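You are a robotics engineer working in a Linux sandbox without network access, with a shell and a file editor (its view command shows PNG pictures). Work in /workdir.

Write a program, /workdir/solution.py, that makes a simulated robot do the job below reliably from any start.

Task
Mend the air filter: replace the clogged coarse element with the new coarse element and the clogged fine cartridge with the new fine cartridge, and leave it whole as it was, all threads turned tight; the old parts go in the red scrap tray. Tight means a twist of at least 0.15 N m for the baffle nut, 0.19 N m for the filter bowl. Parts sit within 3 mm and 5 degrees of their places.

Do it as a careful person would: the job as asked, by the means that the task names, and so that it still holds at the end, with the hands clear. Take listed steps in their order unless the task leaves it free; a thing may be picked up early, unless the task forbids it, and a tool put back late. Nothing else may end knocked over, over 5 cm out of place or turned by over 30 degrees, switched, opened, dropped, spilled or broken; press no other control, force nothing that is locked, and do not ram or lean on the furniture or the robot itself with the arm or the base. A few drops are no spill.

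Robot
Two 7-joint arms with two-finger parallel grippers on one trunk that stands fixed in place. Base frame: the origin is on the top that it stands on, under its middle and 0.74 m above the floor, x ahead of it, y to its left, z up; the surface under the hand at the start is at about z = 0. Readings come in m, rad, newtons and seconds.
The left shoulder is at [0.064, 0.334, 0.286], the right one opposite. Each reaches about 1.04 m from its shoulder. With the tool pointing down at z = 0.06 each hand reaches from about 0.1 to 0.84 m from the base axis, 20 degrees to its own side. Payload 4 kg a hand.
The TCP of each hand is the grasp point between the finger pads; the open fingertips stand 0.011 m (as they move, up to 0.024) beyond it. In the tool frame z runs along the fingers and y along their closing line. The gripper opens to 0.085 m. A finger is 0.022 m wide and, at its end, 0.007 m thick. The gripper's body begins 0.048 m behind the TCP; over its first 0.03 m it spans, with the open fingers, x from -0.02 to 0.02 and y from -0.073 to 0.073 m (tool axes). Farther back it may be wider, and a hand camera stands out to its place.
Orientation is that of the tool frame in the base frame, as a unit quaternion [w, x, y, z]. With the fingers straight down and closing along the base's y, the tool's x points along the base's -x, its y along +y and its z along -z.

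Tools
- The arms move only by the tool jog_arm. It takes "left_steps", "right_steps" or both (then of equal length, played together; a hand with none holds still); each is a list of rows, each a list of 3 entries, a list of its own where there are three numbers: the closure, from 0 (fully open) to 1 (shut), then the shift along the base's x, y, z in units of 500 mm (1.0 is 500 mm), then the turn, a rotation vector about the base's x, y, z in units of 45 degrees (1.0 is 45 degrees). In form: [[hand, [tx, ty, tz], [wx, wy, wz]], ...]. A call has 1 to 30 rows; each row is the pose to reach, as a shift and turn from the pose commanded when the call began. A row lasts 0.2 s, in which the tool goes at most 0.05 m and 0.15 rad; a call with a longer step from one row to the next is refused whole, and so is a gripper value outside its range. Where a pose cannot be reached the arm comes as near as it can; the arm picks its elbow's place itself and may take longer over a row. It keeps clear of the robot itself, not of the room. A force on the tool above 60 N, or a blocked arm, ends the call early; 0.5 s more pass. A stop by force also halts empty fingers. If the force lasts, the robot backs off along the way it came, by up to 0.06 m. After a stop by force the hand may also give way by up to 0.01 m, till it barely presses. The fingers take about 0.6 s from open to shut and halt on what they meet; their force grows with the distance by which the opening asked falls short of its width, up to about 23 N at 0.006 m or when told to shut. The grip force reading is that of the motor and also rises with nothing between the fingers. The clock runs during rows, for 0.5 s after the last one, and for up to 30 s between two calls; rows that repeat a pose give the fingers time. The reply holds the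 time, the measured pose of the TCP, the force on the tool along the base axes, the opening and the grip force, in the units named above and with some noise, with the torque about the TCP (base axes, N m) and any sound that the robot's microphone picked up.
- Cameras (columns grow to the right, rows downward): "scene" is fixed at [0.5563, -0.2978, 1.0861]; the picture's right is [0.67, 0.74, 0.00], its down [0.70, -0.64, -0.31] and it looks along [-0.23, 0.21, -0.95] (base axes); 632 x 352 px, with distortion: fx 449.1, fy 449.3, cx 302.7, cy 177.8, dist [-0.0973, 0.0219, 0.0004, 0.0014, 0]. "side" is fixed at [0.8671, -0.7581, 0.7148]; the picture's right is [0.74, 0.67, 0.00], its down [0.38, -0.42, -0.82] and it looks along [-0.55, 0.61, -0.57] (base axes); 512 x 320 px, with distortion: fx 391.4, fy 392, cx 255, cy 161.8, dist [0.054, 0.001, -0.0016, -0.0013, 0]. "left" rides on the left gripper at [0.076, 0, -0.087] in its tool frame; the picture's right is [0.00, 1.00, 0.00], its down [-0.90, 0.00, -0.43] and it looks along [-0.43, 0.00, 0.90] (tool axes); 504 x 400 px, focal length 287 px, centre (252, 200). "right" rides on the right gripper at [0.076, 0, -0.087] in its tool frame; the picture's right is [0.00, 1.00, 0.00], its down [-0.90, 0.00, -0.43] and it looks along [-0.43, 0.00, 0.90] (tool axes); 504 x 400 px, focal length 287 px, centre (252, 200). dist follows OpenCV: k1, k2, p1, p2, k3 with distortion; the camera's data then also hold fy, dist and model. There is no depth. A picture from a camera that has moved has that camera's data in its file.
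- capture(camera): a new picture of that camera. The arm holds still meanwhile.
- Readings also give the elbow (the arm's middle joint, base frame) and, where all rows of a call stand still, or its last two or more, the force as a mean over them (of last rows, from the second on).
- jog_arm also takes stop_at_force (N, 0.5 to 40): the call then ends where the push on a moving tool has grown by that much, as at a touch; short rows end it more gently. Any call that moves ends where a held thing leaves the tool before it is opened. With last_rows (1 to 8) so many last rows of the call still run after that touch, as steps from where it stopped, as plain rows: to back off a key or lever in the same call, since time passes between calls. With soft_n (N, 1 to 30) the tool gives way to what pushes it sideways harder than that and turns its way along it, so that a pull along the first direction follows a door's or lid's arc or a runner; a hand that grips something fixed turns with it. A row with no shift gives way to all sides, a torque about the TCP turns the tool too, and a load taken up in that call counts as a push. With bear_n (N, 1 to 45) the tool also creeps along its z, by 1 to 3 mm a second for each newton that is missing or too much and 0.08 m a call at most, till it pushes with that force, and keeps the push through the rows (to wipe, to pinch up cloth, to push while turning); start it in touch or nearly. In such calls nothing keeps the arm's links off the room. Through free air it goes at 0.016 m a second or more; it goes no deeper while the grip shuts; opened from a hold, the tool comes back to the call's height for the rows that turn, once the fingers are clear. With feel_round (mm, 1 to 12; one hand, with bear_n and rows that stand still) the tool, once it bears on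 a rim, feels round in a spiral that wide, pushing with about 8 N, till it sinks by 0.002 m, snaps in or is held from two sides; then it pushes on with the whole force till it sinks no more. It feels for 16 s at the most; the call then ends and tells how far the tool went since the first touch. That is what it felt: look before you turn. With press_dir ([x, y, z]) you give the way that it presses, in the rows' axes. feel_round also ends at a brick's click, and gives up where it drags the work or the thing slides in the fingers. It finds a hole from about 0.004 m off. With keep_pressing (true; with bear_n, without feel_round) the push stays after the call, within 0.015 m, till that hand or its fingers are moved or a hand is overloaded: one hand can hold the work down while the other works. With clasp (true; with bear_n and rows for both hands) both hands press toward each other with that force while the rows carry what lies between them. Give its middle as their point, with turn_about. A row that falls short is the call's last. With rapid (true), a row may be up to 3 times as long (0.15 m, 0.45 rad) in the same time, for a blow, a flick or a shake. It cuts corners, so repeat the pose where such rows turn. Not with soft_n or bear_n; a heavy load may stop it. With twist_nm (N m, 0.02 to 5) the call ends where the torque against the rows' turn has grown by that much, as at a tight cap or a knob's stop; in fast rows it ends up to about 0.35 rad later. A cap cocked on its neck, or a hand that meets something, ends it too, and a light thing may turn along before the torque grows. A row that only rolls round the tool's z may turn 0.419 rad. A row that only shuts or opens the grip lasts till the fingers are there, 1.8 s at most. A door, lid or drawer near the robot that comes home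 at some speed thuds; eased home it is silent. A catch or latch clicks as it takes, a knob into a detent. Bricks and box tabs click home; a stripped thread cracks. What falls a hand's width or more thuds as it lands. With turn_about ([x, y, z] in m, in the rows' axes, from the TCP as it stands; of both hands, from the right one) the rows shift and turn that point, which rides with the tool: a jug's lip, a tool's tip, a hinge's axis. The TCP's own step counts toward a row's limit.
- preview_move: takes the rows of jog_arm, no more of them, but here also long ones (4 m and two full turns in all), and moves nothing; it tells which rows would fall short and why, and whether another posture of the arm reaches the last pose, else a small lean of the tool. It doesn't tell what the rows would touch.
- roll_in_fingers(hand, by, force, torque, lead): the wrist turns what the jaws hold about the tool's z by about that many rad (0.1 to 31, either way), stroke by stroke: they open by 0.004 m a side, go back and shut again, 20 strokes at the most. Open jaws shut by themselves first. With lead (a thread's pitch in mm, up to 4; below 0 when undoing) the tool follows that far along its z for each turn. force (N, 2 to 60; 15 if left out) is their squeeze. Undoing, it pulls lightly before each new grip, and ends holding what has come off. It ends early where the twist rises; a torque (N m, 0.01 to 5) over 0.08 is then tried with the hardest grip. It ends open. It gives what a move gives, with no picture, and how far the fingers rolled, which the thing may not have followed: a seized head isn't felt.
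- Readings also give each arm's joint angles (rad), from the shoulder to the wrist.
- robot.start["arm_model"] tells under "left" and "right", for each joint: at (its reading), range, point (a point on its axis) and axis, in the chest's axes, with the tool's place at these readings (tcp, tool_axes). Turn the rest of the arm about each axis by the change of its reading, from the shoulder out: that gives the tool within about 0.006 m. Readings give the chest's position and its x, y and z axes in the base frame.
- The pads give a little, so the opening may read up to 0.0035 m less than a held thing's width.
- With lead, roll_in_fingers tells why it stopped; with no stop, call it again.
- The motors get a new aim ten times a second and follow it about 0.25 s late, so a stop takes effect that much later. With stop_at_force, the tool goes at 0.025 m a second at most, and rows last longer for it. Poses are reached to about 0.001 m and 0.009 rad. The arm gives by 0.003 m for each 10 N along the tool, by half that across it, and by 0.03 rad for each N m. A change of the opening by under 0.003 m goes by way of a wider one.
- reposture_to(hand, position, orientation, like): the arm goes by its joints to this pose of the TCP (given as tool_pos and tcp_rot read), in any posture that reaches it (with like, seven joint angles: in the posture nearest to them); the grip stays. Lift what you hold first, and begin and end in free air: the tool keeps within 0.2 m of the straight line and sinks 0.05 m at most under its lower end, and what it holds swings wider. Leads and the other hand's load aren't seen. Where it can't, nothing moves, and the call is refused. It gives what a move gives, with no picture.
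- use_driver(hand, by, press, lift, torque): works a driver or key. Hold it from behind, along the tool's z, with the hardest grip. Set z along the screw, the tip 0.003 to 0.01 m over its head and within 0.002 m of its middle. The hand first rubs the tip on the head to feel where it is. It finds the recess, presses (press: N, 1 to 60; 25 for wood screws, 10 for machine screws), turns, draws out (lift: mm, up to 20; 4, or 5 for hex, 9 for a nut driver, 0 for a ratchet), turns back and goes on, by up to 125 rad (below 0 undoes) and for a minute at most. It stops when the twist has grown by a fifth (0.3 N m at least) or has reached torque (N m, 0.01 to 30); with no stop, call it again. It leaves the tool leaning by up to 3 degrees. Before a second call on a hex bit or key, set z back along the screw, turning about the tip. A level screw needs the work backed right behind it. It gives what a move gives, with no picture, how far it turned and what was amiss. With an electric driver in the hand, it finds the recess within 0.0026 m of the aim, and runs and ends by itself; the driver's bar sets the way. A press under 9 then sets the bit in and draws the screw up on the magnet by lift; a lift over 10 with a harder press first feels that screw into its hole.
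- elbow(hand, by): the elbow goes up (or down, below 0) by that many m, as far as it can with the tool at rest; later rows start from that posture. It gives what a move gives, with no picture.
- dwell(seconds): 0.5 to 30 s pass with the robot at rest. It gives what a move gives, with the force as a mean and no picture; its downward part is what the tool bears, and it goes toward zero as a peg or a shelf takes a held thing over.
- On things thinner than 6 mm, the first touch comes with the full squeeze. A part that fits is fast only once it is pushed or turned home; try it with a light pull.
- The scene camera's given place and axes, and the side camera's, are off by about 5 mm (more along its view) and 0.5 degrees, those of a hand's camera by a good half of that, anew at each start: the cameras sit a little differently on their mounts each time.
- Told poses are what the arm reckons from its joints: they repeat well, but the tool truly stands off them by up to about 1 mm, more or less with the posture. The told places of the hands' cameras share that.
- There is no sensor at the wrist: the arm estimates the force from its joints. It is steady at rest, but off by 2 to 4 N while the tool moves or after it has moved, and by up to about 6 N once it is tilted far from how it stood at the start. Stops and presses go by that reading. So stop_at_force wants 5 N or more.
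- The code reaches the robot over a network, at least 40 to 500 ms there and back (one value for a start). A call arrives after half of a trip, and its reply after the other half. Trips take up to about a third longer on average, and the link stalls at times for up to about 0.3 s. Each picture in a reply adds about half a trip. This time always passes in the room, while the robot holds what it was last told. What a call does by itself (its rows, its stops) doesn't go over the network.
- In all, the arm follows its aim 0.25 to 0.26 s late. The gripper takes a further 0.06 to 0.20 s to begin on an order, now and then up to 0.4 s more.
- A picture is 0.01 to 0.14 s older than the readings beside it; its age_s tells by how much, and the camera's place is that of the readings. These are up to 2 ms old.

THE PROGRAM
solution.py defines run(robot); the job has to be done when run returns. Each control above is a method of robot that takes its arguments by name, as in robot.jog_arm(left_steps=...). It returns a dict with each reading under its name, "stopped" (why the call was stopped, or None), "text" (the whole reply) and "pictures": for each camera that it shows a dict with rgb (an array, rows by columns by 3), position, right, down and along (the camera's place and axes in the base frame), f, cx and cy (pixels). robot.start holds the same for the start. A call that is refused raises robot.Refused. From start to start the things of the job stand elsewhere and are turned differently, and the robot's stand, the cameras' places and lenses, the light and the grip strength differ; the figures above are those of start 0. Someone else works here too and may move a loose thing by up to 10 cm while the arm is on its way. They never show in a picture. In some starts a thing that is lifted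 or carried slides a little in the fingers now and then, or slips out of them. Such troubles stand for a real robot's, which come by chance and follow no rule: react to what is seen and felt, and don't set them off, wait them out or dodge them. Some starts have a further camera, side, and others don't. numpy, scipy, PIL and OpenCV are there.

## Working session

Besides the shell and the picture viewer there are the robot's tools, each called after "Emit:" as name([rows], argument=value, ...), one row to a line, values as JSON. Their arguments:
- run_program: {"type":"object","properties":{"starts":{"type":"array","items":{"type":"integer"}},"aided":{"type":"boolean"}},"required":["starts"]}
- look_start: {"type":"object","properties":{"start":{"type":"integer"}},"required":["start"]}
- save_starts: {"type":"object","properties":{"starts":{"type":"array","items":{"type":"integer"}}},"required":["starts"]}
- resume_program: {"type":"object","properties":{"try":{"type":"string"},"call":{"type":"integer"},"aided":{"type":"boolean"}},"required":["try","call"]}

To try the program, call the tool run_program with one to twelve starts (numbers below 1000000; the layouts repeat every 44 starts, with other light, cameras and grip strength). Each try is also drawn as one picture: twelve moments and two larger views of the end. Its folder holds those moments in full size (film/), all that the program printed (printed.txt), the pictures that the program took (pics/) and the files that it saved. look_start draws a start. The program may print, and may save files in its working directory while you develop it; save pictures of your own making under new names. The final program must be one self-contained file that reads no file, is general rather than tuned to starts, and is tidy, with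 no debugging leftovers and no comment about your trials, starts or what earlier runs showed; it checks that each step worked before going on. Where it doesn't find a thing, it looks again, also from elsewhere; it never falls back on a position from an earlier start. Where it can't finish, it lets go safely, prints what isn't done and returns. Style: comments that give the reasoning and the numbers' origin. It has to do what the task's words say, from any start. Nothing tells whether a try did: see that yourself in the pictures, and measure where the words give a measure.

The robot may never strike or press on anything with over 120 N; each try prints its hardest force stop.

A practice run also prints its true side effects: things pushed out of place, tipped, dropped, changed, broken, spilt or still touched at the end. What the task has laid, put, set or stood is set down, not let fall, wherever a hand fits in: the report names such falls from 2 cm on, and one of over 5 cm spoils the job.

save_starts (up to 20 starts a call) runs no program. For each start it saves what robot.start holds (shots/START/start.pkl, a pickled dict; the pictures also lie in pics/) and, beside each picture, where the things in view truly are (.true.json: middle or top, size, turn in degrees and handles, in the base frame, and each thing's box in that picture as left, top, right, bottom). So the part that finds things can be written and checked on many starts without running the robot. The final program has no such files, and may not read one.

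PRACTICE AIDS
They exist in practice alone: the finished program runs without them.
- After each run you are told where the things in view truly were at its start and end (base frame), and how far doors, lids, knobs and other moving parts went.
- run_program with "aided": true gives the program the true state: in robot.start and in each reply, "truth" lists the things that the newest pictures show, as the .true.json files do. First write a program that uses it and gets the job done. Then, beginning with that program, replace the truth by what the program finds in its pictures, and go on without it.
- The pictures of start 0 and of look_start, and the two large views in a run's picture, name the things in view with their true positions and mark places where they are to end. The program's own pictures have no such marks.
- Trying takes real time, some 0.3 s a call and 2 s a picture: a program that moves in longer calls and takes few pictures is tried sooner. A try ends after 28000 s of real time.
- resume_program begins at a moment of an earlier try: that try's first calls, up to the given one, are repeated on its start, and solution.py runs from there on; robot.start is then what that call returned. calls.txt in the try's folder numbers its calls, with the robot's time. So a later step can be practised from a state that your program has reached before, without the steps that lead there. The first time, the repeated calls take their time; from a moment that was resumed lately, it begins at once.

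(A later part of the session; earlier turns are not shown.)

```bash
cd /workdir && cat src/e_job.py
```

```text
# ----------------------------------------------------------------------------------------- job

class Job:
    def __init__(self, robot):
        self.robot = robot
        readings = dict(robot.start)
        self.arms = [Arm(robot, side, readings) for side in ("left", "right")]
        self.trunk = MAST + [item for arm in self.arms for item in column(arm.chain)]
        self.room = Room()
        self.planner = Planner(self.room, self.arms)
        self.fixed = [name for name in ("scene", "side") if name in robot.start["pictures"]]
        self.offsets = {}       # corrections to the told places of the fixed cameras

    # ---- seeing

    def view(self, camera, picture):
        view = View(picture)
        view.position += self.offsets.get(camera, 0)
        balls = [np.column_stack([np.linspace(one, other, 30), np.full(30, radius)])
                 for one, other, radius in self.trunk]
        for arm in self.arms:
            on_hand = arm.on_hand()
            centres, radii = arm_balls(arm.chain, arm.joints, on_hand)
            centres[0, :len(on_hand)] = on_hand[:, :3] @ arm.rot.T + arm.pos
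            own = np.column_stack([centres[0], radii])
            # A hand's camera sees its load and fingers, corners and all, but not what it is on.
            if camera == arm.side:
                own = own[:len(on_hand)][on_hand[:, 2] > -0.08] * (1, 1, 1, 1.55)
            balls.append(own)
        balls = np.vstack(balls)
        view.hide_robot(balls[:, :3], balls[:, 3])
        return view

    def capture(self, camera):
        return self.view(camera, self.robot.capture(camera=camera)["pictures"][camera])

    def look(self, camera):
        view = self.capture(camera)
        self.room.hide_decoys(view)
        self.room.note_bin(view)
        return view

    def survey(self):
        """Finds the filter, and then the room around it."""
        room = self.room
        views = {name: self.view(name, picture)
                 for name, picture in self.robot.start["pictures"].items()}
        for count in range(5):
            plate = find_plate(views.values())
            if plate is not None:
                room.set_plate(plate)
                return self.map_room(views)
            # The arms hide it. Drawn in high up they show more, and turned they look another way.
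            for arm in self.arms:
                shoulder = at_height(arm.chain.points[1], 0.42)
                self.move_high(arm, shoulder + (0.2 + 0.05 * count, 0, 0), count * TURN / 5)
            views = {name: self.capture(name) for name in views}
        raise Setback("the filter is nowhere to be seen")

    def map_room(self, views):
        """Lines the fixed cameras up with the plate, and finds all else that these views show."""
        room = self.room
        for name in self.fixed:
            fit = fit_plate(views[name], room.plate)
            if fit is not None:
                shift = at_height(room.plate - fit, 0)
                views[name].position += shift
                self.offsets[name] = self.offsets.get(name, 0) + shift
        leaflet = find_leaflet(views.values(), room.plate)
        room.leaflet = room.leaflet if leaflet is None else leaflet
        for view in views.values():
            room.hide_decoys(view)
            room.note_bench(view)
        for view in views.values():
            room.note_bin(view)
        self.spot_tray(views.values())
        for part in (room.new_element, room.new_cartridge):
            self.spot_part(part, views.values())

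    def spot_tray(self, views):
        score, tray = max((find_box(view, "red", TRAY, view.blobs("red", TRAY[2], 0.002, 0.05, 3))
                           for view in views), key=lambda result: result[0])
        if score > 0.45:
            room = self.room
            for part in room.parts:
                if part.place == "tray":        # what is in it goes along with it
                    part.foot = part.foot + at_height(tray - room.tray, 0)
            room.tray = tray
        return score > 0.45

    def fits(self, part, view, near):
        """Yields scored poses (score, foot, axis) that a loose part may have in this view."""
        room, kind, shown = self.room, part.kind, view.sight
        for other in room.parts:
            if (other is not part and other.place in ("filter", "bench", "tray")
                    and set(other.colours) & set(part.colours)):
                balls = part_balls(other.kind, other.foot, other.axis)[:, :3]
                view.hide_hull(balls + 0.4 * (balls - other.middle))
        fits = []
        for k, piece in enumerate(kind.shape):
            seeds = [seed for level in (HOUSING_TOP, 0.0)
                     for seed in part_seeds(view, part, piece, room.raster(level))
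                     if abs(room.floor(seed) - level) < 0.01
                     and (part.fallen or not room.within(room.plate, PLATE, seed))]
            if near:
                last = part.anchors[k]
                seeds = [last] + [seed for seed in seeds if 0.012 < np.linalg.norm((seed - last)[:2]) < 0.14]
            fits += find_part(view, part, piece, [at_height(seed, room.floor(seed)) for seed in seeds[:16]])
        view.sight = shown
        fixtures = room.filter_body() + [rod(*item) for item in self.trunk]
        for score, foot, axis in fits:
            fit = replace(part, foot=foot, axis=axis)
            if gaps(fixtures, fit.middle, 0) < min(kind.radius, kind.height / 2) - 0.008:
                continue
            # From some sides a standing and a lying part look alike; then it stays as it was.
            score -= (0.03 if part.fallen or part.misses else 0.15) * (fit.lying != part.lying)
            score -= 0.2 * sum(np.linalg.norm(fit.middle - miss) < 0.03 for miss in part.misses)
            if part.foot is not None:   # less evidence will do where it is expected
                moved = np.linalg.norm((fit.anchors - part.anchors)[:, :2], axis=1).min()
                score += 0.18 * near * ramp(moved, 0.045, 0.025) - 0.08 * moved
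            yield score, foot, axis

    def spot_part(self, part, views, near=False):
        """Looks for a loose part all over the bench, or only near its last place."""
        fits = [(*fit, view) for view in views for fit in self.fits(part, view, near)]
        score, foot, axis, view = max(fits, key=lambda fit: fit[0], default=(0, None, None, None))
        if score < 0.6:
            return False
        same = axis @ part.axis
        part.foot, part.axis = foot, axis
        if part is self.room.new_cartridge:
            sense = find_foot(view, part)
            part.sure = bool(sense or (part.sure and abs(same) > 0.8 and part.place != "lost"))
            if (sense or same) < 0:
                part.turn_over()
        part.place = "tray" if self.room.in_tray(part.middle) else "bench"
        return True

    def inspect(self, part):
        """Goes for a close look at a part, and for another if its ends could not be told apart.

        Tells whether the part is about where it should be. If not, it is lost.
        """
        for _ in range(3):
            arm = self.visit(self.planner.close_views(part))
            if arm and not self.spot_part(part, [self.look(arm.side)], near=True):
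                part.misses.append(part.middle)
                part.place = "lost"
                return False
            if part.sure or not arm:
                break
        part.sure = True        # a wrong guess will show once it stands
        return True

    def tour(self, around):
        """Yields ever new views: first from where the cameras are, then of what is still unseen."""
        room, cells = self.room, self.room.cells
        interest = room.on_bench(cells) / (1 + (np.linalg.norm((cells - around)[:, :2], axis=1) / 0.2) ** 2)
        interest[gaps(self.planner.solids(self.arms[0]), cells + 0.075 * UP, 0) < 0] *= 0.1
        arm, from_afar = min(self.arms, key=lambda arm: np.linalg.norm(arm.pos - around)), 0.0
        for count in range(12):
            for camera in ([arm.side] if arm else []) + (self.fixed if count % 2 == 0 else []):
                view = self.look(camera)
                yield view
                seen = view.read(view.colours["bench"] * view.open, cells)
                if camera in self.fixed:
                    from_afar = np.maximum(from_afar, seen)
                else:
                    interest *= 1 - 0.7 * seen
            arm = self.visit(self.planner.viewpoints(interest * (1 - 0.7 * from_afar)))
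            if arm:
                interest[in_field(arm.pos[None], arm.rot[None], cells)[0]] *= 0.4

    def seek(self, part):
        """Searches the bench for a part. What seems to be it from afar is checked from close by."""
        last = replace(part)
        for view in self.tour(self.room.coarse.centre if part.foot is None else part.foot):
            while self.spot_part(part, [view]):
                if self.inspect(part):
                    return
                part.foot, part.axis = last.foot, last.axis
        part.misses.clear()
        raise Setback(f"the {part.name} is nowhere to be seen")

    def seek_tray(self):
        room = self.room
        if not any(self.spot_tray([view]) for view in self.tour(room.fine.centre)):
            raise Setback("the scrap tray is nowhere to be seen")

    # ---- moving

    def go(self, arm, goal, pos, rot):
        """Takes an arm to a posture by a free way. Tells whether there was one."""
        solids = self.planner.solids(arm) + self.planner.other(arm).solids()
        on_hand = arm.on_hand()
        path = route(arm.chain, arm.joints, goal, on_hand,
                     lambda joints: np.minimum(*arm.clearance(joints, on_hand, solids)),
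                     arm.part is not None)
        if path:
            arm.drive(path, pos, rot, solids)
        return bool(path)

    def move_high(self, arm, pos, yaw):
        rot = hand_rotation(yaw + np.array([0, np.pi]))
        postures, cost = self.planner.rate(arm, pos, rot, 0.0, arm.on_hand(), ())
        k = np.argmin(cost)
        if np.isfinite(cost[k]):
            self.go(arm, postures[k, 0], pos, rot[k])

    def raise_hand(self, arm):
        if arm.pos[2] < 0.29:
            self.move_high(arm, at_height(arm.pos, 0.3), np.arctan2(-arm.rot[0, 1], arm.rot[1, 1]))

    def make_way(self, arm, postures):
        """Has the other arm stand clear of this one's way through the postures."""
        other = self.planner.other(arm)
        way = np.vstack([np.linspace(one, two, 4) for one, two in zip(postures, postures[1:])])
        tcp, _, points, _ = arm.chain.forward(way)
        needed = [solid for k in range(len(way)) for solid in (
            rod(points[k, 1], points[k, 3], 0.06), rod(points[k, 3], points[k, 5], 0.055),
            rod(points[k, 5], tcp[k], 0.1))]
        barred = []     # rests at about the same bearing are barred by the same things
        for goal in self.planner.rests(other, needed):
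            if all(abs(goal[0] - bearing) > 0.5 for bearing in barred):
                if self.go(other, goal, *(item[0] for item in other.chain.forward(goal)[:2])):
                    return
                barred.append(goal[0])
        if barred:
            self.raise_hand(other)

    def travel(self, reach):
        """Brings the hand to above a reach."""
        arm = reach.arm
        near = np.linalg.norm(arm.pos - reach.above) + 0.1 * np.linalg.norm(arm.rot - reach.rot) < 0.03
        if not near:
            self.make_way(arm, [arm.joints, *reach.postures])
        self.planner.failed.append(reach)       # till it is proved otherwise
        if not self.go(arm, reach.postures[0], reach.above, reach.rot):
            if not near:
                raise Setback(f"the {arm.side} arm has no free way to {reach.above.round(2)}")
            arm.glide(reach.above, reach.rot)
        self.planner.failed.pop()

    def visit(self, reaches):
        """Goes to one of the first of these reaches, and tells with which arm."""
        for reach in reaches[:20:4]:
            with suppress(Setback):
                self.travel(reach)
                return reach.arm
        return None

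    def approach(self, reach):
        """Brings the empty hand to above a reach, with the fingers set for it."""
        if abs(reach.arm.opening - reach.opening) > 0.003:
            reach.arm.open(reach.opening)
        self.travel(reach)

    def descend(self, reach):
        arm = reach.arm
        arm.way_out = unit(reach.lift)
        if arm.feel_to(reach.pos, 10) and arm.feel_to(reach.pos, 10):
            self.planner.failed.append(reach)
            raise Setback(f"something is under the {arm.side} hand at {arm.pos.round(3)}")
        if not arm.arrive():
            arm.glide(reach.pos, reach.rot)

    def lower(self, arm, height):
        """Lowers the load till it touches, and tells how far above the expected height that is.

        An early stop may be the force reading's own error, so it is tried once more, harder.
        """
        for force in (6, 9):
            if not arm.probe(height - 0.012, force):
                raise Setback(f"nothing bears the {arm.part.name} where it should")
            if arm.pos[2] < height + 0.002:
                break
        return arm.pos[2] - height

    def let_go(self, reach):
        reach.arm.open(reach.opening)
        reach.arm.glide(at_height(reach.arm.pos, reach.above[2]))

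    # ---- loose parts

    def look_around(self, reach, skip=None):
        """Looks down from above a reach, since what is near it may have been moved meanwhile."""
        view = self.look(reach.arm.side)
        for part in self.room.parts:
            if (part is not skip and part.place in ("bench", "tray") and view.misses(part)
                    and np.linalg.norm((part.foot - reach.pos)[:2]) < 0.2):
                self.spot_part(part, [view])
        return view

    def set_down(self, arm, plan):
        """Sets the load down where the plan has it after a look from above."""
        room, part, looked_from = self.room, arm.part, None
        for _ in range(6):
            reach = plan()
            if not reach:
                break
            self.travel(reach)
            if looked_from is not None and np.linalg.norm(reach.pos - looked_from) < 0.05:
                return self.touch_down(reach)
            looked_from, view = reach.pos, self.look_around(reach)
            if room.in_tray(reach.pos):
                self.check_tray(view)
            else:
                room.note_clutter(view, arm.foot)
        raise Setback(f"there is no place for the {part.name}")

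    def check_tray(self, view):
        if not (self.spot_tray([view]) or self.spot_tray([self.look(name) for name in self.fixed])):
            self.room.tray = None
            raise Setback("the scrap tray has gone")

    def touch_down(self, reach):
        room, arm, part = self.room, reach.arm, reach.arm.part
        if self.lower(arm, reach.pos[2]) > MOST_SLIDE:
< truncated lines 320-366 >
...wants it, if need be after moving it first."""
        looks = []      # the reaches that were planned when it was seen from close by
        for _ in range(24):
            if part.lying and not part.sure:
                self.inspect(part)
            if part.place == "lost":
                self.seek(part)
            reach, last = plan(part, taker)
            if not reach and self.make_room(part):
                continue
            if not reach:
                part.place = "lost"     # it may not be just where it is thought to be
                raise Setback(f"no hand can get at the {part.name}")
            self.approach(reach)
            # It may have been moved at any time, so the hand looks once more when it has got there.
            if len(looks) > 2 or (looks and looks[-1].arm is reach.arm
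                                  and np.linalg.norm(looks[-1].pos - reach.pos) < 0.03):
                self.grasp(part, reach)
                if last:
                    return reach.arm
                self.put_aside(reach.arm, taker)
                looks = []
            else:
                view = self.look_around(reach, part)
                seen = view.shows(part) and self.spot_part(part, [view], near=True)
                looks = looks + [reach] if seen or self.inspect(part) else []
        raise Setback(f"the {part.name} could not be picked up")

    # ---- the filter

    def at_filter(self, part, sense):
        reach = self.planner.at_filter(part, part.station.arm, sense)
        if not reach:
            raise Setback(f"there is no room to work at the {part.name}")
        return reach

    def choose_arms(self):
        """Each filter gets the arm that has most room at it; one arm for both saves making way."""
        room, costs = self.room, {}
        for arm, bowl in itertools.product(self.arms, (room.coarse_bowl, room.fine_bowl)):
            reach = self.planner.at_filter(bowl, arm, 1)
            out = np.linalg.norm((bowl.foot - arm.chain.points[0])[:2])
            costs[arm, bowl.station] = (reach.cost if reach else 99) + 2 * ramp(out, 0.3, 0.22) + out
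        room.coarse.arm, room.fine.arm = min(
            itertools.product(self.arms, repeat=2),
            key=lambda pair: (costs[pair[0], room.coarse] + costs[pair[1], room.fine]
                              + 5 * (pair[0] is not pair[1])))

    def prepare(self):
        """Sees everything that the job needs before the filter is opened."""
        room = self.room
        if room.plate is None:
            self.survey()
        for _ in range(3):
            self.choose_arms()
            reach = self.at_filter(room.coarse_bowl, 1)
            self.approach(reach)
            views = {name: self.capture(name) for name in self.fixed + [reach.arm.side]}
            close = views[reach.arm.side]
            plate, axis = fit_plate(close, room.plate), find_plug(close, room.coarse.centre)
            if axis is None:
                room.plate = None
                self.planner.failed.append(reach)
                raise Setback("the filter does not show from close by")
            # From here the plate's ends are hidden, so it gives only the direction.
            yaw = (room.plate if plate is None else plate)[2]
            plate = axis + spin(yaw) @ (STATION_OFFSET, 0, yaw)
            swapped = nut_vote(close, plate) < -0.1
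            if swapped:
                room.extent = -room.extent[::-1]
            room.set_plate(plate + [0, 0, np.pi * swapped])
            self.map_room(views)
            if not swapped:
                break
        if room.tray is None:
            self.seek_tray()
        for part in (room.new_element, room.new_cartridge):
            if part.place == "lost":
                self.seek(part)

    def feel_axis(self, part, reach):
        """Finds a filter's axis by touch: a grip on a fixed part draws the hand onto its middle.

        One grip tells the place along its closing line, so two that cross tell all of it.
        """
        room, arm, station = self.room, reach.arm, part.station
        lines, places = [arm.rot[:2, 1]], [arm.rot[:2, 1] @ arm.pos[:2]]
        for sense in (1, -1) * 3:
            arm.regrip(part, reach.pos, sense * min(reach.turn, np.pi / 2))
            lines, places = [lines[-1], arm.rot[:2, 1]], [places[-1], arm.rot[:2, 1] @ arm.pos[:2]]
            before, reach.pos = reach.pos, at_height(np.linalg.solve(lines, places), reach.pos[2])
            if sense < 0 and np.linalg.norm(reach.pos - before) < 0.001:
                break
        if not room.coarse.felt:    # the whole plate was seen off by as much
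            room.set_plate(room.plate + at_height(reach.pos - station.centre, 0))
        room.set_station(station, reach.pos)
        station.felt = True

    def unscrew(self, part, reach):
        """Turns stroke by stroke till the part follows a light pull."""
        arm, kind = reach.arm, part.kind
        lead = kind.pitch * reach.turn / TURN
        pos, rows = reach.pos + np.clip(part.rise, 0, kind.travel) * UP, []
        for _ in range(int(1.5 * kind.travel / lead) + 2):
            part.rise += lead
            end = reach.pos + np.clip(part.rise, 0, kind.travel) * UP
            rows += arm.rolling(pos, reach.rot, reach.turn, end[2] - pos[2])
            # Pulled 3 mm, the arm gives and the part feels 10 N if the thread still holds.
            arm.send(rows + [(1.0, end + 0.003 * UP, rows[-1][2])] * 2)
            arm.check_grip(part)
            if arm.pos[2] > end[2] + 0.0016:
                return
            pos, rows = end, arm.regripping(kind, end, -reach.turn)
        raise Setback(f"the {part.name} does not come off its thread")

    def take_off(self, part):
        """Takes a part off the filter and lifts it clear."""
        reach, kind, station = self.at_filter(part, 1), part.kind, part.station
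        arm = reach.arm
        self.approach(reach)
        try:
            self.descend(replace(reach, pos=reach.pos + np.clip(part.rise, 0, kind.travel) * UP))
            arm.shut(part)
        except Setback:
            if part.fallen:
                part.place = "lost"
            elif not self.room.coarse.felt:
                self.room.plate = None
            raise
        part.fallen = False
        if not station.felt:
            self.feel_axis(part, reach)
        if kind.pitch:
            self.unscrew(part, reach)
        part.foot = arm.pos - kind.grip * UP
        arm.carry(part)
        if arm.probe(reach.above[2], 20) and arm.probe(reach.above[2], 20):
            arm.part = None
            self.room.seat(part)
            raise Setback(f"the {part.name} is stuck")
        arm.arrive()
        return arm

    def insert(self, part, reach):
        """Lowers a held part onto its stud, spigot or neck, and feels round if it sits on the rim."""
        arm, kind = reach.arm, part.kind
        self.travel(reach)
        home = kind.seat + kind.travel + arm.pos[2] - arm.foot[2]
        self.lower(arm, home)
        for feeling in (False, True):
            if feeling:
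                arm.press(10, feel_round=5)
            if arm.pos[2] < home + MOST_SLIDE and (not kind.pitch or self.start_thread(part, reach)):
                return
        raise Setback(f"the {part.name} does not go onto its place")

    def start_thread(self, part, reach):
        """Makes the first stroke, slowly and with a light push, and tells if the thread has taken."""
        arm, kind = reach.arm, part.kind
        centre, (pos, rot) = part.station.centre, (arm.pos - 0.0015 * UP, arm.aim[1])
        lead = kind.pitch * reach.turn / TURN
        arm.send([(1.0, centre + spin(share * reach.turn) @ (pos - centre) + share * lead * UP,
                   spin(share * reach.turn) @ rot) for share in np.linspace(0, 1, 22)])
        height, (pos, rot) = arm.pos[2], arm.aim
        arm.send([(1.0, at_height(pos, height + 0.003), rot)] * 2)
        if arm.pos[2] > height + 0.0016:
            arm.send(arm.rolling(*arm.aim, -reach.turn))
            return False
        arm.send([(1.0, at_height(pos, height), rot)])
        part.rise = kind.travel + lead
        return True

    def tighten(self, part, reach, twist):
        """Tells whether the part stands this twist. The hand ends open."""
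        arm, angle = reach.arm, min(0.7, abs(reach.turn) / 2)
        arm.regrip(part, reach.pos + max(part.rise, 0) * UP, arm.roll_to(spin(reach.turn / 2) @ reach.rot))
        tight = arm.call("roll_in_fingers", "rose to the torque", hand=arm.side, by=angle, force=60,
                         torque=twist)
        arm.open(part.kind.width + 0.01)
        part.rise -= 0 if tight else part.kind.pitch * angle / TURN
        return tight

    def screw_home(self, part, reach):
        """Turns stroke by stroke till the twist rises, then tightens."""
        arm, kind = reach.arm, part.kind
        lead = kind.pitch * reach.turn / TURN
        # The first grip may be one in which the part has slid, so the fingers open where they are.
        arm.open(kind.width + 0.01)
        while part.rise > -0.25 * kind.travel:
            pos = reach.pos + max(part.rise, 0) * UP
            arm.regrip(part, pos, arm.roll_to(reach.rot))
            stopped = arm.send(arm.rolling(pos, arm.aim[1], reach.turn, max(lead, -max(part.rise, 0))),
                               "torque grew", twist_nm=0.25)
            part.rise -= kind.pitch * arm.roll_to(reach.rot) / TURN
            if (stopped or part.rise < 0) and self.tighten(part, reach, kind.twists[0]):
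                break
        else:       # it must be home by now, so the fingers are too weak for the twist aimed at
            if not any(self.tighten(part, reach, twist) for twist in kind.twists[1:]):
                raise Setback(f"the {part.name} does not get tight")
        if part.rise > 0.35 * kind.travel:
            raise Setback(f"the {part.name} jammed before it was home")

    # ---- the steps

    def remove(self, part):
        """Takes a part off and stands it on the bench."""
        if self.room.plate is None:
            self.prepare()
        if part.place == "filter":
            self.put_aside(self.take_off(part))
        elif part.place == "lost":
            self.seek(part)

    def scrap(self, part):
        """Takes a clogged part off and puts it in the tray, with the other arm if it is too far."""
        planner = self.planner
        taker = min(self.arms, key=lambda arm: abs(
            np.linalg.norm((self.room.tray - arm.chain.points[0])[:2]) - 0.45))
        arm = self.take_off(part) if part.place == "filter" else None
        if arm and not planner.in_tray(arm, part, arm.hold):
            self.put_aside(arm, taker)
        if part.place == "lost":
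            self.seek(part)
        if part.place == "tray" and not planner.any_grasps(part, taker):
            return      # it has fallen in, and the fingers do not fit in beside it
        if part.place != "hand":
            arm = self.fetch(part, planner.for_scrapping, taker)
        self.set_down(arm, lambda: planner.in_tray(arm, part, arm.hold))
        self.spot_part(part, [self.look(arm.side)], near=True)
        if part.place != "tray":
            raise Setback(f"the {part.name} is not in the tray")

    def fit(self, part):
        """Puts a part on the filter and turns it tight. What a setback left there comes off first."""
        arm, kind = part.station.arm, part.kind
        if part.place == "filter":
            self.take_off(part)
        else:
            self.fetch(part, self.planner.for_fitting, arm)
        reach = self.at_filter(part, -1)
        self.insert(part, reach)
        if not kind.pitch:
            arm.press(15)
        arm.part = None
        self.room.seat(part)
        if kind.pitch:
            self.screw_home(part, reach)
        self.let_go(reach)

    def recover(self):
        """After a setback: hands up, loads on the bench, and nothing taken for granted."""
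        for arm in self.arms:
            part = arm.part
            if arm.lost_load:
                arm.part, part.place, part.foot, part.fallen = None, "lost", arm.foot, True
                if np.linalg.norm((part.foot - part.station.centre)[:2]) < 0.01:
                    self.room.seat(part)        # it has most likely fallen straight onto its place
                self.robot.dwell(seconds=2)     # it may roll for a while
            if not arm.part and arm.closure == 1:
                arm.open(max(arm.opening + 0.016, 0.05))
            if arm.pos[2] < 0.2:
                arm.back_out(min(0.09, 0.21 - arm.pos[2]))
            if arm.part:
                self.put_aside(arm)
        if self.room.plate is not None and self.room.tray is None:
            self.seek_tray()

    def withdraw(self):
        """Takes the hands well clear of everything."""
        with suppress(Setback):
            self.recover()
        for arm in self.arms:
            if arm.part:    # there is no good place for it, so it goes onto whatever is below
                arm.probe(arm.pos[2] - arm.foot[2], 8)
                arm.open(arm.opening + 0.016)
                arm.back_out(0.09)
            self.raise_hand(arm)

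    def attempt(self, step, *arguments):
        """Runs a step till it works, twelve times at the most."""
        self.planner.failed.clear()
        for count in range(12):
            try:
                if count:
                    self.recover()
                step(*arguments)
                return True
            except Setback as setback:
                print(f"Setback: {setback}")
        return False

    def run(self):
        room = self.room
        # Assembly follows the leaflet: element, nut, cartridge, bowls.
        steps = [("find the filter, the tray and the new parts", self.prepare),
                 ("take off the coarse filter's bowl", self.remove, room.coarse_bowl),
                 ("take off the baffle nut", self.remove, room.nut),
                 ("put the clogged element in the tray", self.scrap, room.old_element),
                 ("fit the new element", self.fit, room.new_element),
                 ("tighten the baffle nut", self.fit, room.nut),
                 ("take off the fine filter's bowl", self.remove, room.fine_bowl),
                 ("put the clogged cartridge in the tray", self.scrap, room.old_cartridge),
                 ("fit the new cartridge", self.fit, room.new_cartridge),
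                 ("tighten the fine filter's bowl", self.fit, room.fine_bowl),
                 ("tighten the coarse filter's bowl", self.fit, room.coarse_bowl)]
        while steps and self.attempt(*steps[0][1:]):
            steps.pop(0)
        self.attempt(self.withdraw)
        if steps:
            print("Not done: " + "; ".join(step[0] for step in steps) + ".")
        else:
            print("Both inserts are replaced, all threads are tight, the old parts are in the tray.")


def run(robot):
    Job(robot).run()
```

```bash
cd /workdir && sed -n 316,370p src/e_job.py; cat src/c_motion.py
```

```text
    def touch_down(self, reach):
        room, arm, part = self.room, reach.arm, reach.arm.part
        if self.lower(arm, reach.pos[2]) > MOST_SLIDE:
            room.taken.append(arm.foot)
            raise Setback(f"something is under the {part.name}")
        part.foot, part.axis = room.landing(part.kind, arm.foot, arm.rot @ arm.hold[1])
        part.place = "tray" if room.in_tray(part.middle) else "bench"
        self.let_go(reach)

    def put_aside(self, arm, taker=None):
        part = arm.part
        self.set_down(arm, lambda: self.planner.aside(arm, part, arm.hold, taker or part.station.arm))

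    def grasp(self, part, reach):
        """Takes a part and lifts it.

        A grip centres a standing part only along the closing line, so if the hand can roll there, a
        second grip follows across the first; after it the part's axis is the tool's.
        """
        arm = reach.arm
        self.descend(reach)
        try:
            arm.shut(part)
        except Setback:
            part.misses.append(part.middle)
            raise
        if reach.turn:
            for sense in (1,) if abs(reach.turn) > 1.4 else (1, -1, 1):
                arm.regrip(part, reach.pos, sense * reach.turn)
            part.foot = at_height(arm.pos, part.foot[2])
        arm.carry(part)
        shift = self.planner.unhooking(arm)
        if shift.any():
            arm.feel_to(reach.pos + shift + 0.002 * UP, 15)
        arm.glide(reach.pos + shift + 0.06 * arm.way_out)

    def make_room(self, part):
        """Moves the nearest loose neighbour away from a part. Tells whether there was one."""
        room, shifting = self.room, self.planner.shifting
        away = {other: np.linalg.norm((other.middle - part.middle)[:2])
                for other in room.parts if other is not part and other.place == "bench"}
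        for other in sorted(away, key=away.get):
            if away[other] < 0.14 and shifting(other, other.station.arm):
                part.crowded = True
                self.put_aside(self.fetch(other, lambda *job: (shifting(*job), True), other.station.arm))
                return True
        return False

    def fetch(self, part, plan, taker):
        """Gets a loose part into a hand as the plan wants it, if need be after moving it first."""
        looks = []      # the reaches that were planned when it was seen from close by
        for _ in range(24):
            if part.lying and not part.sure:
                self.inspect(part)

# -------------------------------------------------------------------------------------- solids
# A solid is (middle, axes, half sizes, padding, whether its cross section is round).

def box(middle, half, axes, pad):
    return middle, axes, half, pad, False


def block(pose, middle, half, pad, tip=0.0):
    """A box that is given in the frame of a thing on the bench."""
    return box(placed(pose, middle)[0, 0], half, spin(pose[2]) @ rotation([tip, 0, 0]), pad)


def rod(one, other, radius):
    one, other = np.array(one, float), np.array(other, float)
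    half = (0, 0, np.linalg.norm(other - one) / 2)
    return (one + other) / 2, frame_along(unit(other - one)), half, radius, False


def drum(foot, axis, radius, height, pad):
    return foot + axis * height / 2, frame_along(axis), (radius, radius, height / 2), pad, True


def gaps(solids, centres, radii):
    """Each ball's distance to the nearest solid; below zero inside of one."""
    middle, axes, half, pad, is_round = (np.array(item, np.float32) for item in zip(*solids))
    points = np.reshape(centres, (-1, 3)).astype(np.float32)
    x, y, z = (np.abs(points @ axes[:, :, k].T - (middle * axes[:, :, k]).sum(axis=1))
               for k in range(3))
    is_round = is_round > 0
    x[:, is_round] = np.hypot(x[:, is_round], y[:, is_round])
    y[:, is_round] = 0
    x, y, z = x - half[:, 0], y - half[:, 1], z - half[:, 2]
    outside = np.sqrt(np.maximum(x, 0) ** 2 + np.maximum(y, 0) ** 2 + np.maximum(z, 0) ** 2)
    inside = np.minimum(np.maximum(np.maximum(x, y), z), 0)
    return (outside + inside - pad).min(axis=1).reshape(np.shape(centres)[:-1]) - radii


def part_balls(kind, foot, axis):
    """A held part as three rings of balls."""
    size = min(kind.radius / 3, kind.height / 2)
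    angle, height = grid(np.arange(6) * TURN / 6, np.linspace(size, kind.height - size, 3)).T
    ring = kind.radius - size
    local = np.column_stack([ring * np.cos(angle), ring * np.sin(angle), height])
    return np.column_stack([local @ frame_along(axis).T + foot, np.full(len(local), size)])


TUCKED = np.array([-0.35, 0, 2.05, 0, 1.44])    # joints 2 to 6 of an arm that can swing past the mast


def route(chain, start, goal, on_hand, clearance, laden):
    """Postures that lead from start to goal with room to spare, or None.

    This is a lazy road map in joint space: the cheapest way through a set of postures is tested leg
    by leg, and legs that fail are struck out. A load is carried low, so that it cannot fall far.
    """
    ends = np.array([start, goal])
    end_balls = arm_balls(chain, ends, on_hand)[0]
    end_gaps = clearance(ends)

    def free(joints):
        # Two centimetres of room are wanted; less will do close to an end that has less itself.
        balls = arm_balls(chain, joints, on_hand)[0]
        away = np.linalg.norm(balls[:, None] - end_balls, axis=-1).max(axis=-1)
        return clearance(joints) > np.minimum(0.02, (end_gaps + 0.2 * away).min(axis=1)) - 0.003

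    def leg_free(one, other):
        balls = arm_balls(chain, np.linspace(one, other, 5), on_hand)[0]
        length = np.linalg.norm(np.diff(balls, axis=0), axis=-1).sum(axis=0).max()
        return free(np.linspace(one, other, int(length / 0.02) + 3)).all()

    if end_gaps[1] < -0.003:
        return None
    if leg_free(start, goal):
        return [goal]
    pos, rot = chain.forward(ends)[:2]
    raised = [chain.inverse(pos + lift * UP, rot, ends)
              for lift in (0.03, 0.06, 0.09, 0.13, 0.18, 0.25)]
    chance = np.random.default_rng(0)
    nodes, verdicts = ends, {}
    for count in (0, 80, 300):
        wobble = chance.normal(size=(count, 7)) * [0.4, 0.3, 0, 0.35, 0, 0.15, 0.7]
        wobble[:, 5] -= wobble[:, 1] + wobble[:, 3]     # keeps the tool about as upright as it was
        fresh = start + chance.random((count, 1)) * (goal - start)
        fresh[::2, 1:6] += np.sqrt(chance.random((count // 2, 1))) * (TUCKED - fresh[::2, 1:6])
        fresh = fresh + wobble if count else np.vstack(raised)
        fresh = fresh[chain.usable(fresh, 0.7)]
        nodes = np.vstack([nodes, fresh[free(fresh)]]) if len(fresh) else nodes
        tcp = chain.forward(nodes)[0]
        length = np.linalg.norm(tcp[:, None] - tcp, axis=-1)
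        cost = (length * (1 + (4 * (tcp[:, None, 2] + tcp[:, 2]) if laden else 0))
                + 0.1 * np.linalg.norm(nodes[:, None] - nodes, axis=-1) + 0.01)
        for (one, other), verdict in verdicts.items():
            if not verdict:
                cost[one, other] = cost[other, one] = 0
        for _ in range(400):
            before = dijkstra(cost, indices=1, return_predecessors=True)[1]
            if before[0] < 0:
                break
            path = [0]
            while path[-1] != 1:
                path.append(before[path[-1]])
            for one, other in zip(path, path[1:]):
                if (one, other) not in verdicts:
                    verdicts[one, other] = leg_free(nodes[one], nodes[other])
                if not verdicts[one, other]:
                    cost[one, other] = cost[other, one] = 0
                    break
            else:
                return list(nodes[path[1:]])
    return None


# ----------------------------------------------------------------------------------------- arm

class Slipped(Setback):
    """The fingers have lost what they held."""


class Arm:
    """One arm, moved to poses in the base frame."""

    def __init__(self, robot, side, readings):
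        self.robot, self.side, self.readings = robot, side, readings
        self.chain = Chain(robot.start, side)
        self.closure = np.clip(1 - self.opening / FULL_OPENING, 0, 1)
        self.part = None            # what the fingers hold
        self.hold = None            # its foot and axis in the tool frame
        self.span = 0.0             # the opening at which they took it
        self.aim = self.pos, self.rot
        self.way_out = UP           # the direction in which the hand leaves where it is

    @property
    def pos(self):
        return np.array(self.readings[self.side + "_tool_pos"])

    @property
    def rot(self):
        return Rotation.from_quat(np.roll(self.readings[self.side + "_tcp_rot"], -1)).as_matrix()

    @property
    def joints(self):
        return np.array(self.readings[self.side + "_joint angles"])

    @property
    def opening(self):
        return self.readings[self.side + "_opening"]

    @property
    def foot(self):
        """Where the foot of the held part is."""
        return self.pos + self.rot @ self.hold[0]

    @property
    def stride(self):
        """The length of a row. A load goes slowly, so that it would not roll far if it fell."""
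        return 0.02 if self.part else 0.038

    @property
    def lost_load(self):
        return self.part is not None and self.opening < 0.6 * self.span

    def on_hand(self):
        """Balls on the hand as it is now, and on its load."""
        balls = hand_balls(self.opening)
        return np.vstack([balls, part_balls(self.part.kind, *self.hold)]) if self.part else balls

    def solids(self):
        """The moving links as they stand, for the other arm to keep clear of."""
        points = self.chain.forward(self.joints)[2][0]
        tip, knuckles, wrist = (self.pos - back * self.rot[:, 2] for back in (0.02, 0.13, 0.31))
        return [rod(points[1], points[3], 0.075), rod(points[3], points[5], 0.07),
                rod(wrist, knuckles, 0.06),
                box(knuckles + 0.03 * self.rot[:, 0], (0.07, 0.05, 0.04), self.rot, 0.015),
                box(tip - 0.02 * self.rot[:, 2], (0.02, 0.075, 0.06), self.rot, 0.015)]

    def clearance(self, joints, on_hand, solids):
        """For each posture, the room left to the solids and the height above the bench."""
        centres, radii = arm_balls(self.chain, joints, on_hand)
        hand = slice(len(on_hand))
        # The arm picks its elbow's place itself, so the elbow needs more room than its size.
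        radii[hand.stop:] += 0.005 * (7 - np.abs(np.arange(-6, 8)))
        own = gaps([rod(*item) for item in column(self.chain)], centres[:, hand], radii[hand]).min(axis=1)
        return (np.minimum(gaps(solids, centres, radii).min(axis=1), own - 0.005),
                (centres[..., 2] - radii).min(axis=1))

    def call(self, tool, expected=None, **arguments):
        """Runs a tool that moves, and tells whether it ended at the expected kind of stop."""
        try:
            reply = getattr(self.robot, tool)(**arguments)
        except self.robot.Refused as refusal:
            raise Setback(f"{tool} was refused: {refusal}")
        self.readings.update(reply)
        stopped = reply["stopped"]
        if stopped or tool != "jog_arm":
            self.aim = self.pos, self.rot
        if self.lost_load or (self.part and "left the tool" in (stopped or "")):
            raise Slipped(f"the {self.part.name} slipped out of the fingers")
        if stopped and not (expected and expected in stopped):
            raise Setback(stopped)
        return bool(stopped)

    def send(self, rows, expected=None, **options):
        """Plays rows of (closure, position, rotation). The robot wants them relative to its aim."""
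        pos, rot = self.aim
        steps = [[float(closure), ((to_pos - pos) / 0.5).tolist(),
                  (rotation_vector(to_rot @ rot.T) / (np.pi / 4)).tolist()]
                 for closure, to_pos, to_rot in rows]
        self.closure, self.aim = rows[-1][0], rows[-1][1:]
        stopped = self.call("jog_arm", expected, **{self.side + "_steps": steps}, **options)
        if np.linalg.norm(self.pos - self.aim[0]) > 0.008 and "bear_n" not in options:
            # An aim that is out of reach is given up by the robot; one that meets resistance is kept.
            if np.linalg.norm(self.readings[self.side + "_contact_force"]) < 8:
                self.aim = self.pos, self.rot
            raise Setback(f"the {self.side} hand fell short of {rows[-1][1].round(3)}")
        return stopped

    def follow(self, poses, **options):
        """Passes through poses, 21 to a call so that no call turns the tool near half round."""
        for first in range(0, len(poses), 21):
            if self.send([(self.closure, *pose) for pose in poses[first:first + 21]], **options):
                return True
        return False

    def line(self, pos, rot):
        """Poses on the straight way from the aim, at most a stride and 0.11 rad apart."""
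        from_pos, from_rot = self.aim
        shift, turn = pos - from_pos, rotation_vector(rot @ from_rot.T)
        count = int(max(np.linalg.norm(shift) / self.stride, np.linalg.norm(turn) / 0.11)) + 1
        return [(from_pos + share * shift, rotation(share * turn) @ from_rot)
                for share in np.arange(1, count + 1) / count]

    def arrive(self):
        """After a move in free air: tells whether the pose is as good as it gets.

        Each move ends up to a millimetre off by chance, so only a larger miss counts in full.
        """
        pos, rot = self.aim
        shift, turn = self.pos - pos, rotation_vector(self.rot @ rot.T)
        exact = np.abs(shift).max() < 0.0012 and np.linalg.norm(turn) < 0.016
        share = 0.3 if exact else 1.0
        self.aim = pos + share * shift, rotation(share * turn) @ rot
        return exact

    def glide(self, pos, rot=None):
        """Goes straight through free air, and makes up for what is missing."""
        rot = self.aim[1] if rot is None else rot
        for _ in range(2):
            self.follow(self.line(pos, rot))
            if self.arrive():
                break

    def feel_to(self, pos, force):
        """Goes slowly to a place. Tells whether a touch ended the move before that."""
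        return self.follow(self.line(pos, self.aim[1]), stop_at_force=force,
                           expected="as much as was asked")

    def probe(self, height, force):
        return self.feel_to(at_height(self.aim[0], height), force)

    def back_out(self, distance):
        """Goes back the way it came, as far as it can."""
        try:
            self.feel_to(self.aim[0] + distance * self.way_out, 20)
        except Slipped:
            raise
        except Setback:
            pass

    def drive(self, path, pos, rot, solids):
        """Follows postures to a pose.

        Led by its hand, the arm lets the elbow stray by up to 0.1 m. So it goes by the joints if
        the elbow has strayed already, or is to pass that close to something.
        """
        joints, self.way_out = self.joints, UP
        dense = np.vstack([np.linspace(one, other, 500)
                           for one, other in zip([joints] + path, path)])
        tcp, tool, points, _ = self.chain.forward(dense)
        if abs(joints[2]) > 0.4 or abs(joints[4]) > 1.9 or gaps(solids, points[:, 3], 0.06).min() < 0.1:
            for posture in path:
                tcp, tool = (item[0] for item in self.chain.forward(posture)[:2])
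                self.call("reposture_to", hand=self.side, position=tcp.tolist(),
                          orientation=np.roll(Rotation.from_matrix(tool).as_quat(), 1).tolist(),
                          like=posture.tolist())
            return self.glide(pos, rot)
        tcp += np.linspace(self.aim[0] - tcp[0], pos - tcp[-1], len(tcp))   # the model's own error
        turns = np.linalg.norm(rotation_vector(tool[1:] @ tool[:-1].transpose(0, 2, 1)), axis=1)
        shifts = np.linalg.norm(np.diff(tcp, axis=0), axis=1)
        rows = np.cumsum(np.maximum(shifts / self.stride, turns / 0.1))
        picks = np.searchsorted(rows, np.linspace(0, rows[-1], int(rows[-1]) + 2)[1:-1]) + 1
        self.follow([(tcp[k], tool[k]) for k in picks] + [(pos, rot)])
        if not self.arrive():
            self.glide(pos, rot)

    def rolling(self, pos, rot, angle, rise=0.0, closure=1.0):
        """Rows that roll the upright tool by an angle, rising evenly meanwhile.

        The wrist manages 0.23 rad a row; at any more the arm swings its elbow round to help.
        """
        count = int(abs(angle) / 0.23) + 1
        return [(closure, pos + share * rise * UP, spin(share * angle) @ rot)
                for share in np.arange(1, count + 1) / count]

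    def regripping(self, kind, pos, angle):
        """Rows that open a little, roll the hand round the part, let it settle and shut again."""
        rot, loose = self.aim[1], 1 - (kind.width + 0.01) / FULL_OPENING
        rows = [(self.closure, pos, rot), (loose, pos, rot)]
        rows += self.rolling(pos, rot, angle, closure=loose)
        return rows + [rows[-1], (1.0, *rows[-1][1:])]

    def regrip(self, part, pos, angle):
        self.send(self.regripping(part.kind, pos, angle))
        self.check_grip(part)

    def roll_to(self, rot):
        """The roll about the vertical from the aim to this rotation."""
        return rotation_vector(rot @ self.aim[1].T)[2]

    def press(self, force, **options):
        """Pushes along the tool with a force, and takes the push off again."""
        if not self.send([(1.0, *self.aim)] * 6, "sank and bears", bear_n=force, **options):
            # The push stays in the robot's aim: the arm gives by 0.3 mm for each newton.
            self.aim = self.pos - 0.0003 * force * UP, self.aim[1]
            self.send([(1.0, self.pos, self.aim[1])])

    def open(self, width):
        self.part = None
        self.send([(1 - min(width / FULL_OPENING, 1), *self.aim)])

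    def check_grip(self, part):
        if abs(self.opening - part.span(self.pos, self.rot)) > 0.005:
            raise Setback(f"the fingers shut to {self.opening:.3f} m, not on the {part.name}")

    def shut(self, part):
        self.send([(1.0, *self.aim)])
        self.check_grip(part)

    def carry(self, part):
        """Notes that the fingers hold a part, and how."""
        self.part, part.place, part.fallen, part.crowded = part, "hand", False, False
        self.hold, self.span = part.hold(self.pos, self.rot), self.opening
        part.misses.clear()
```

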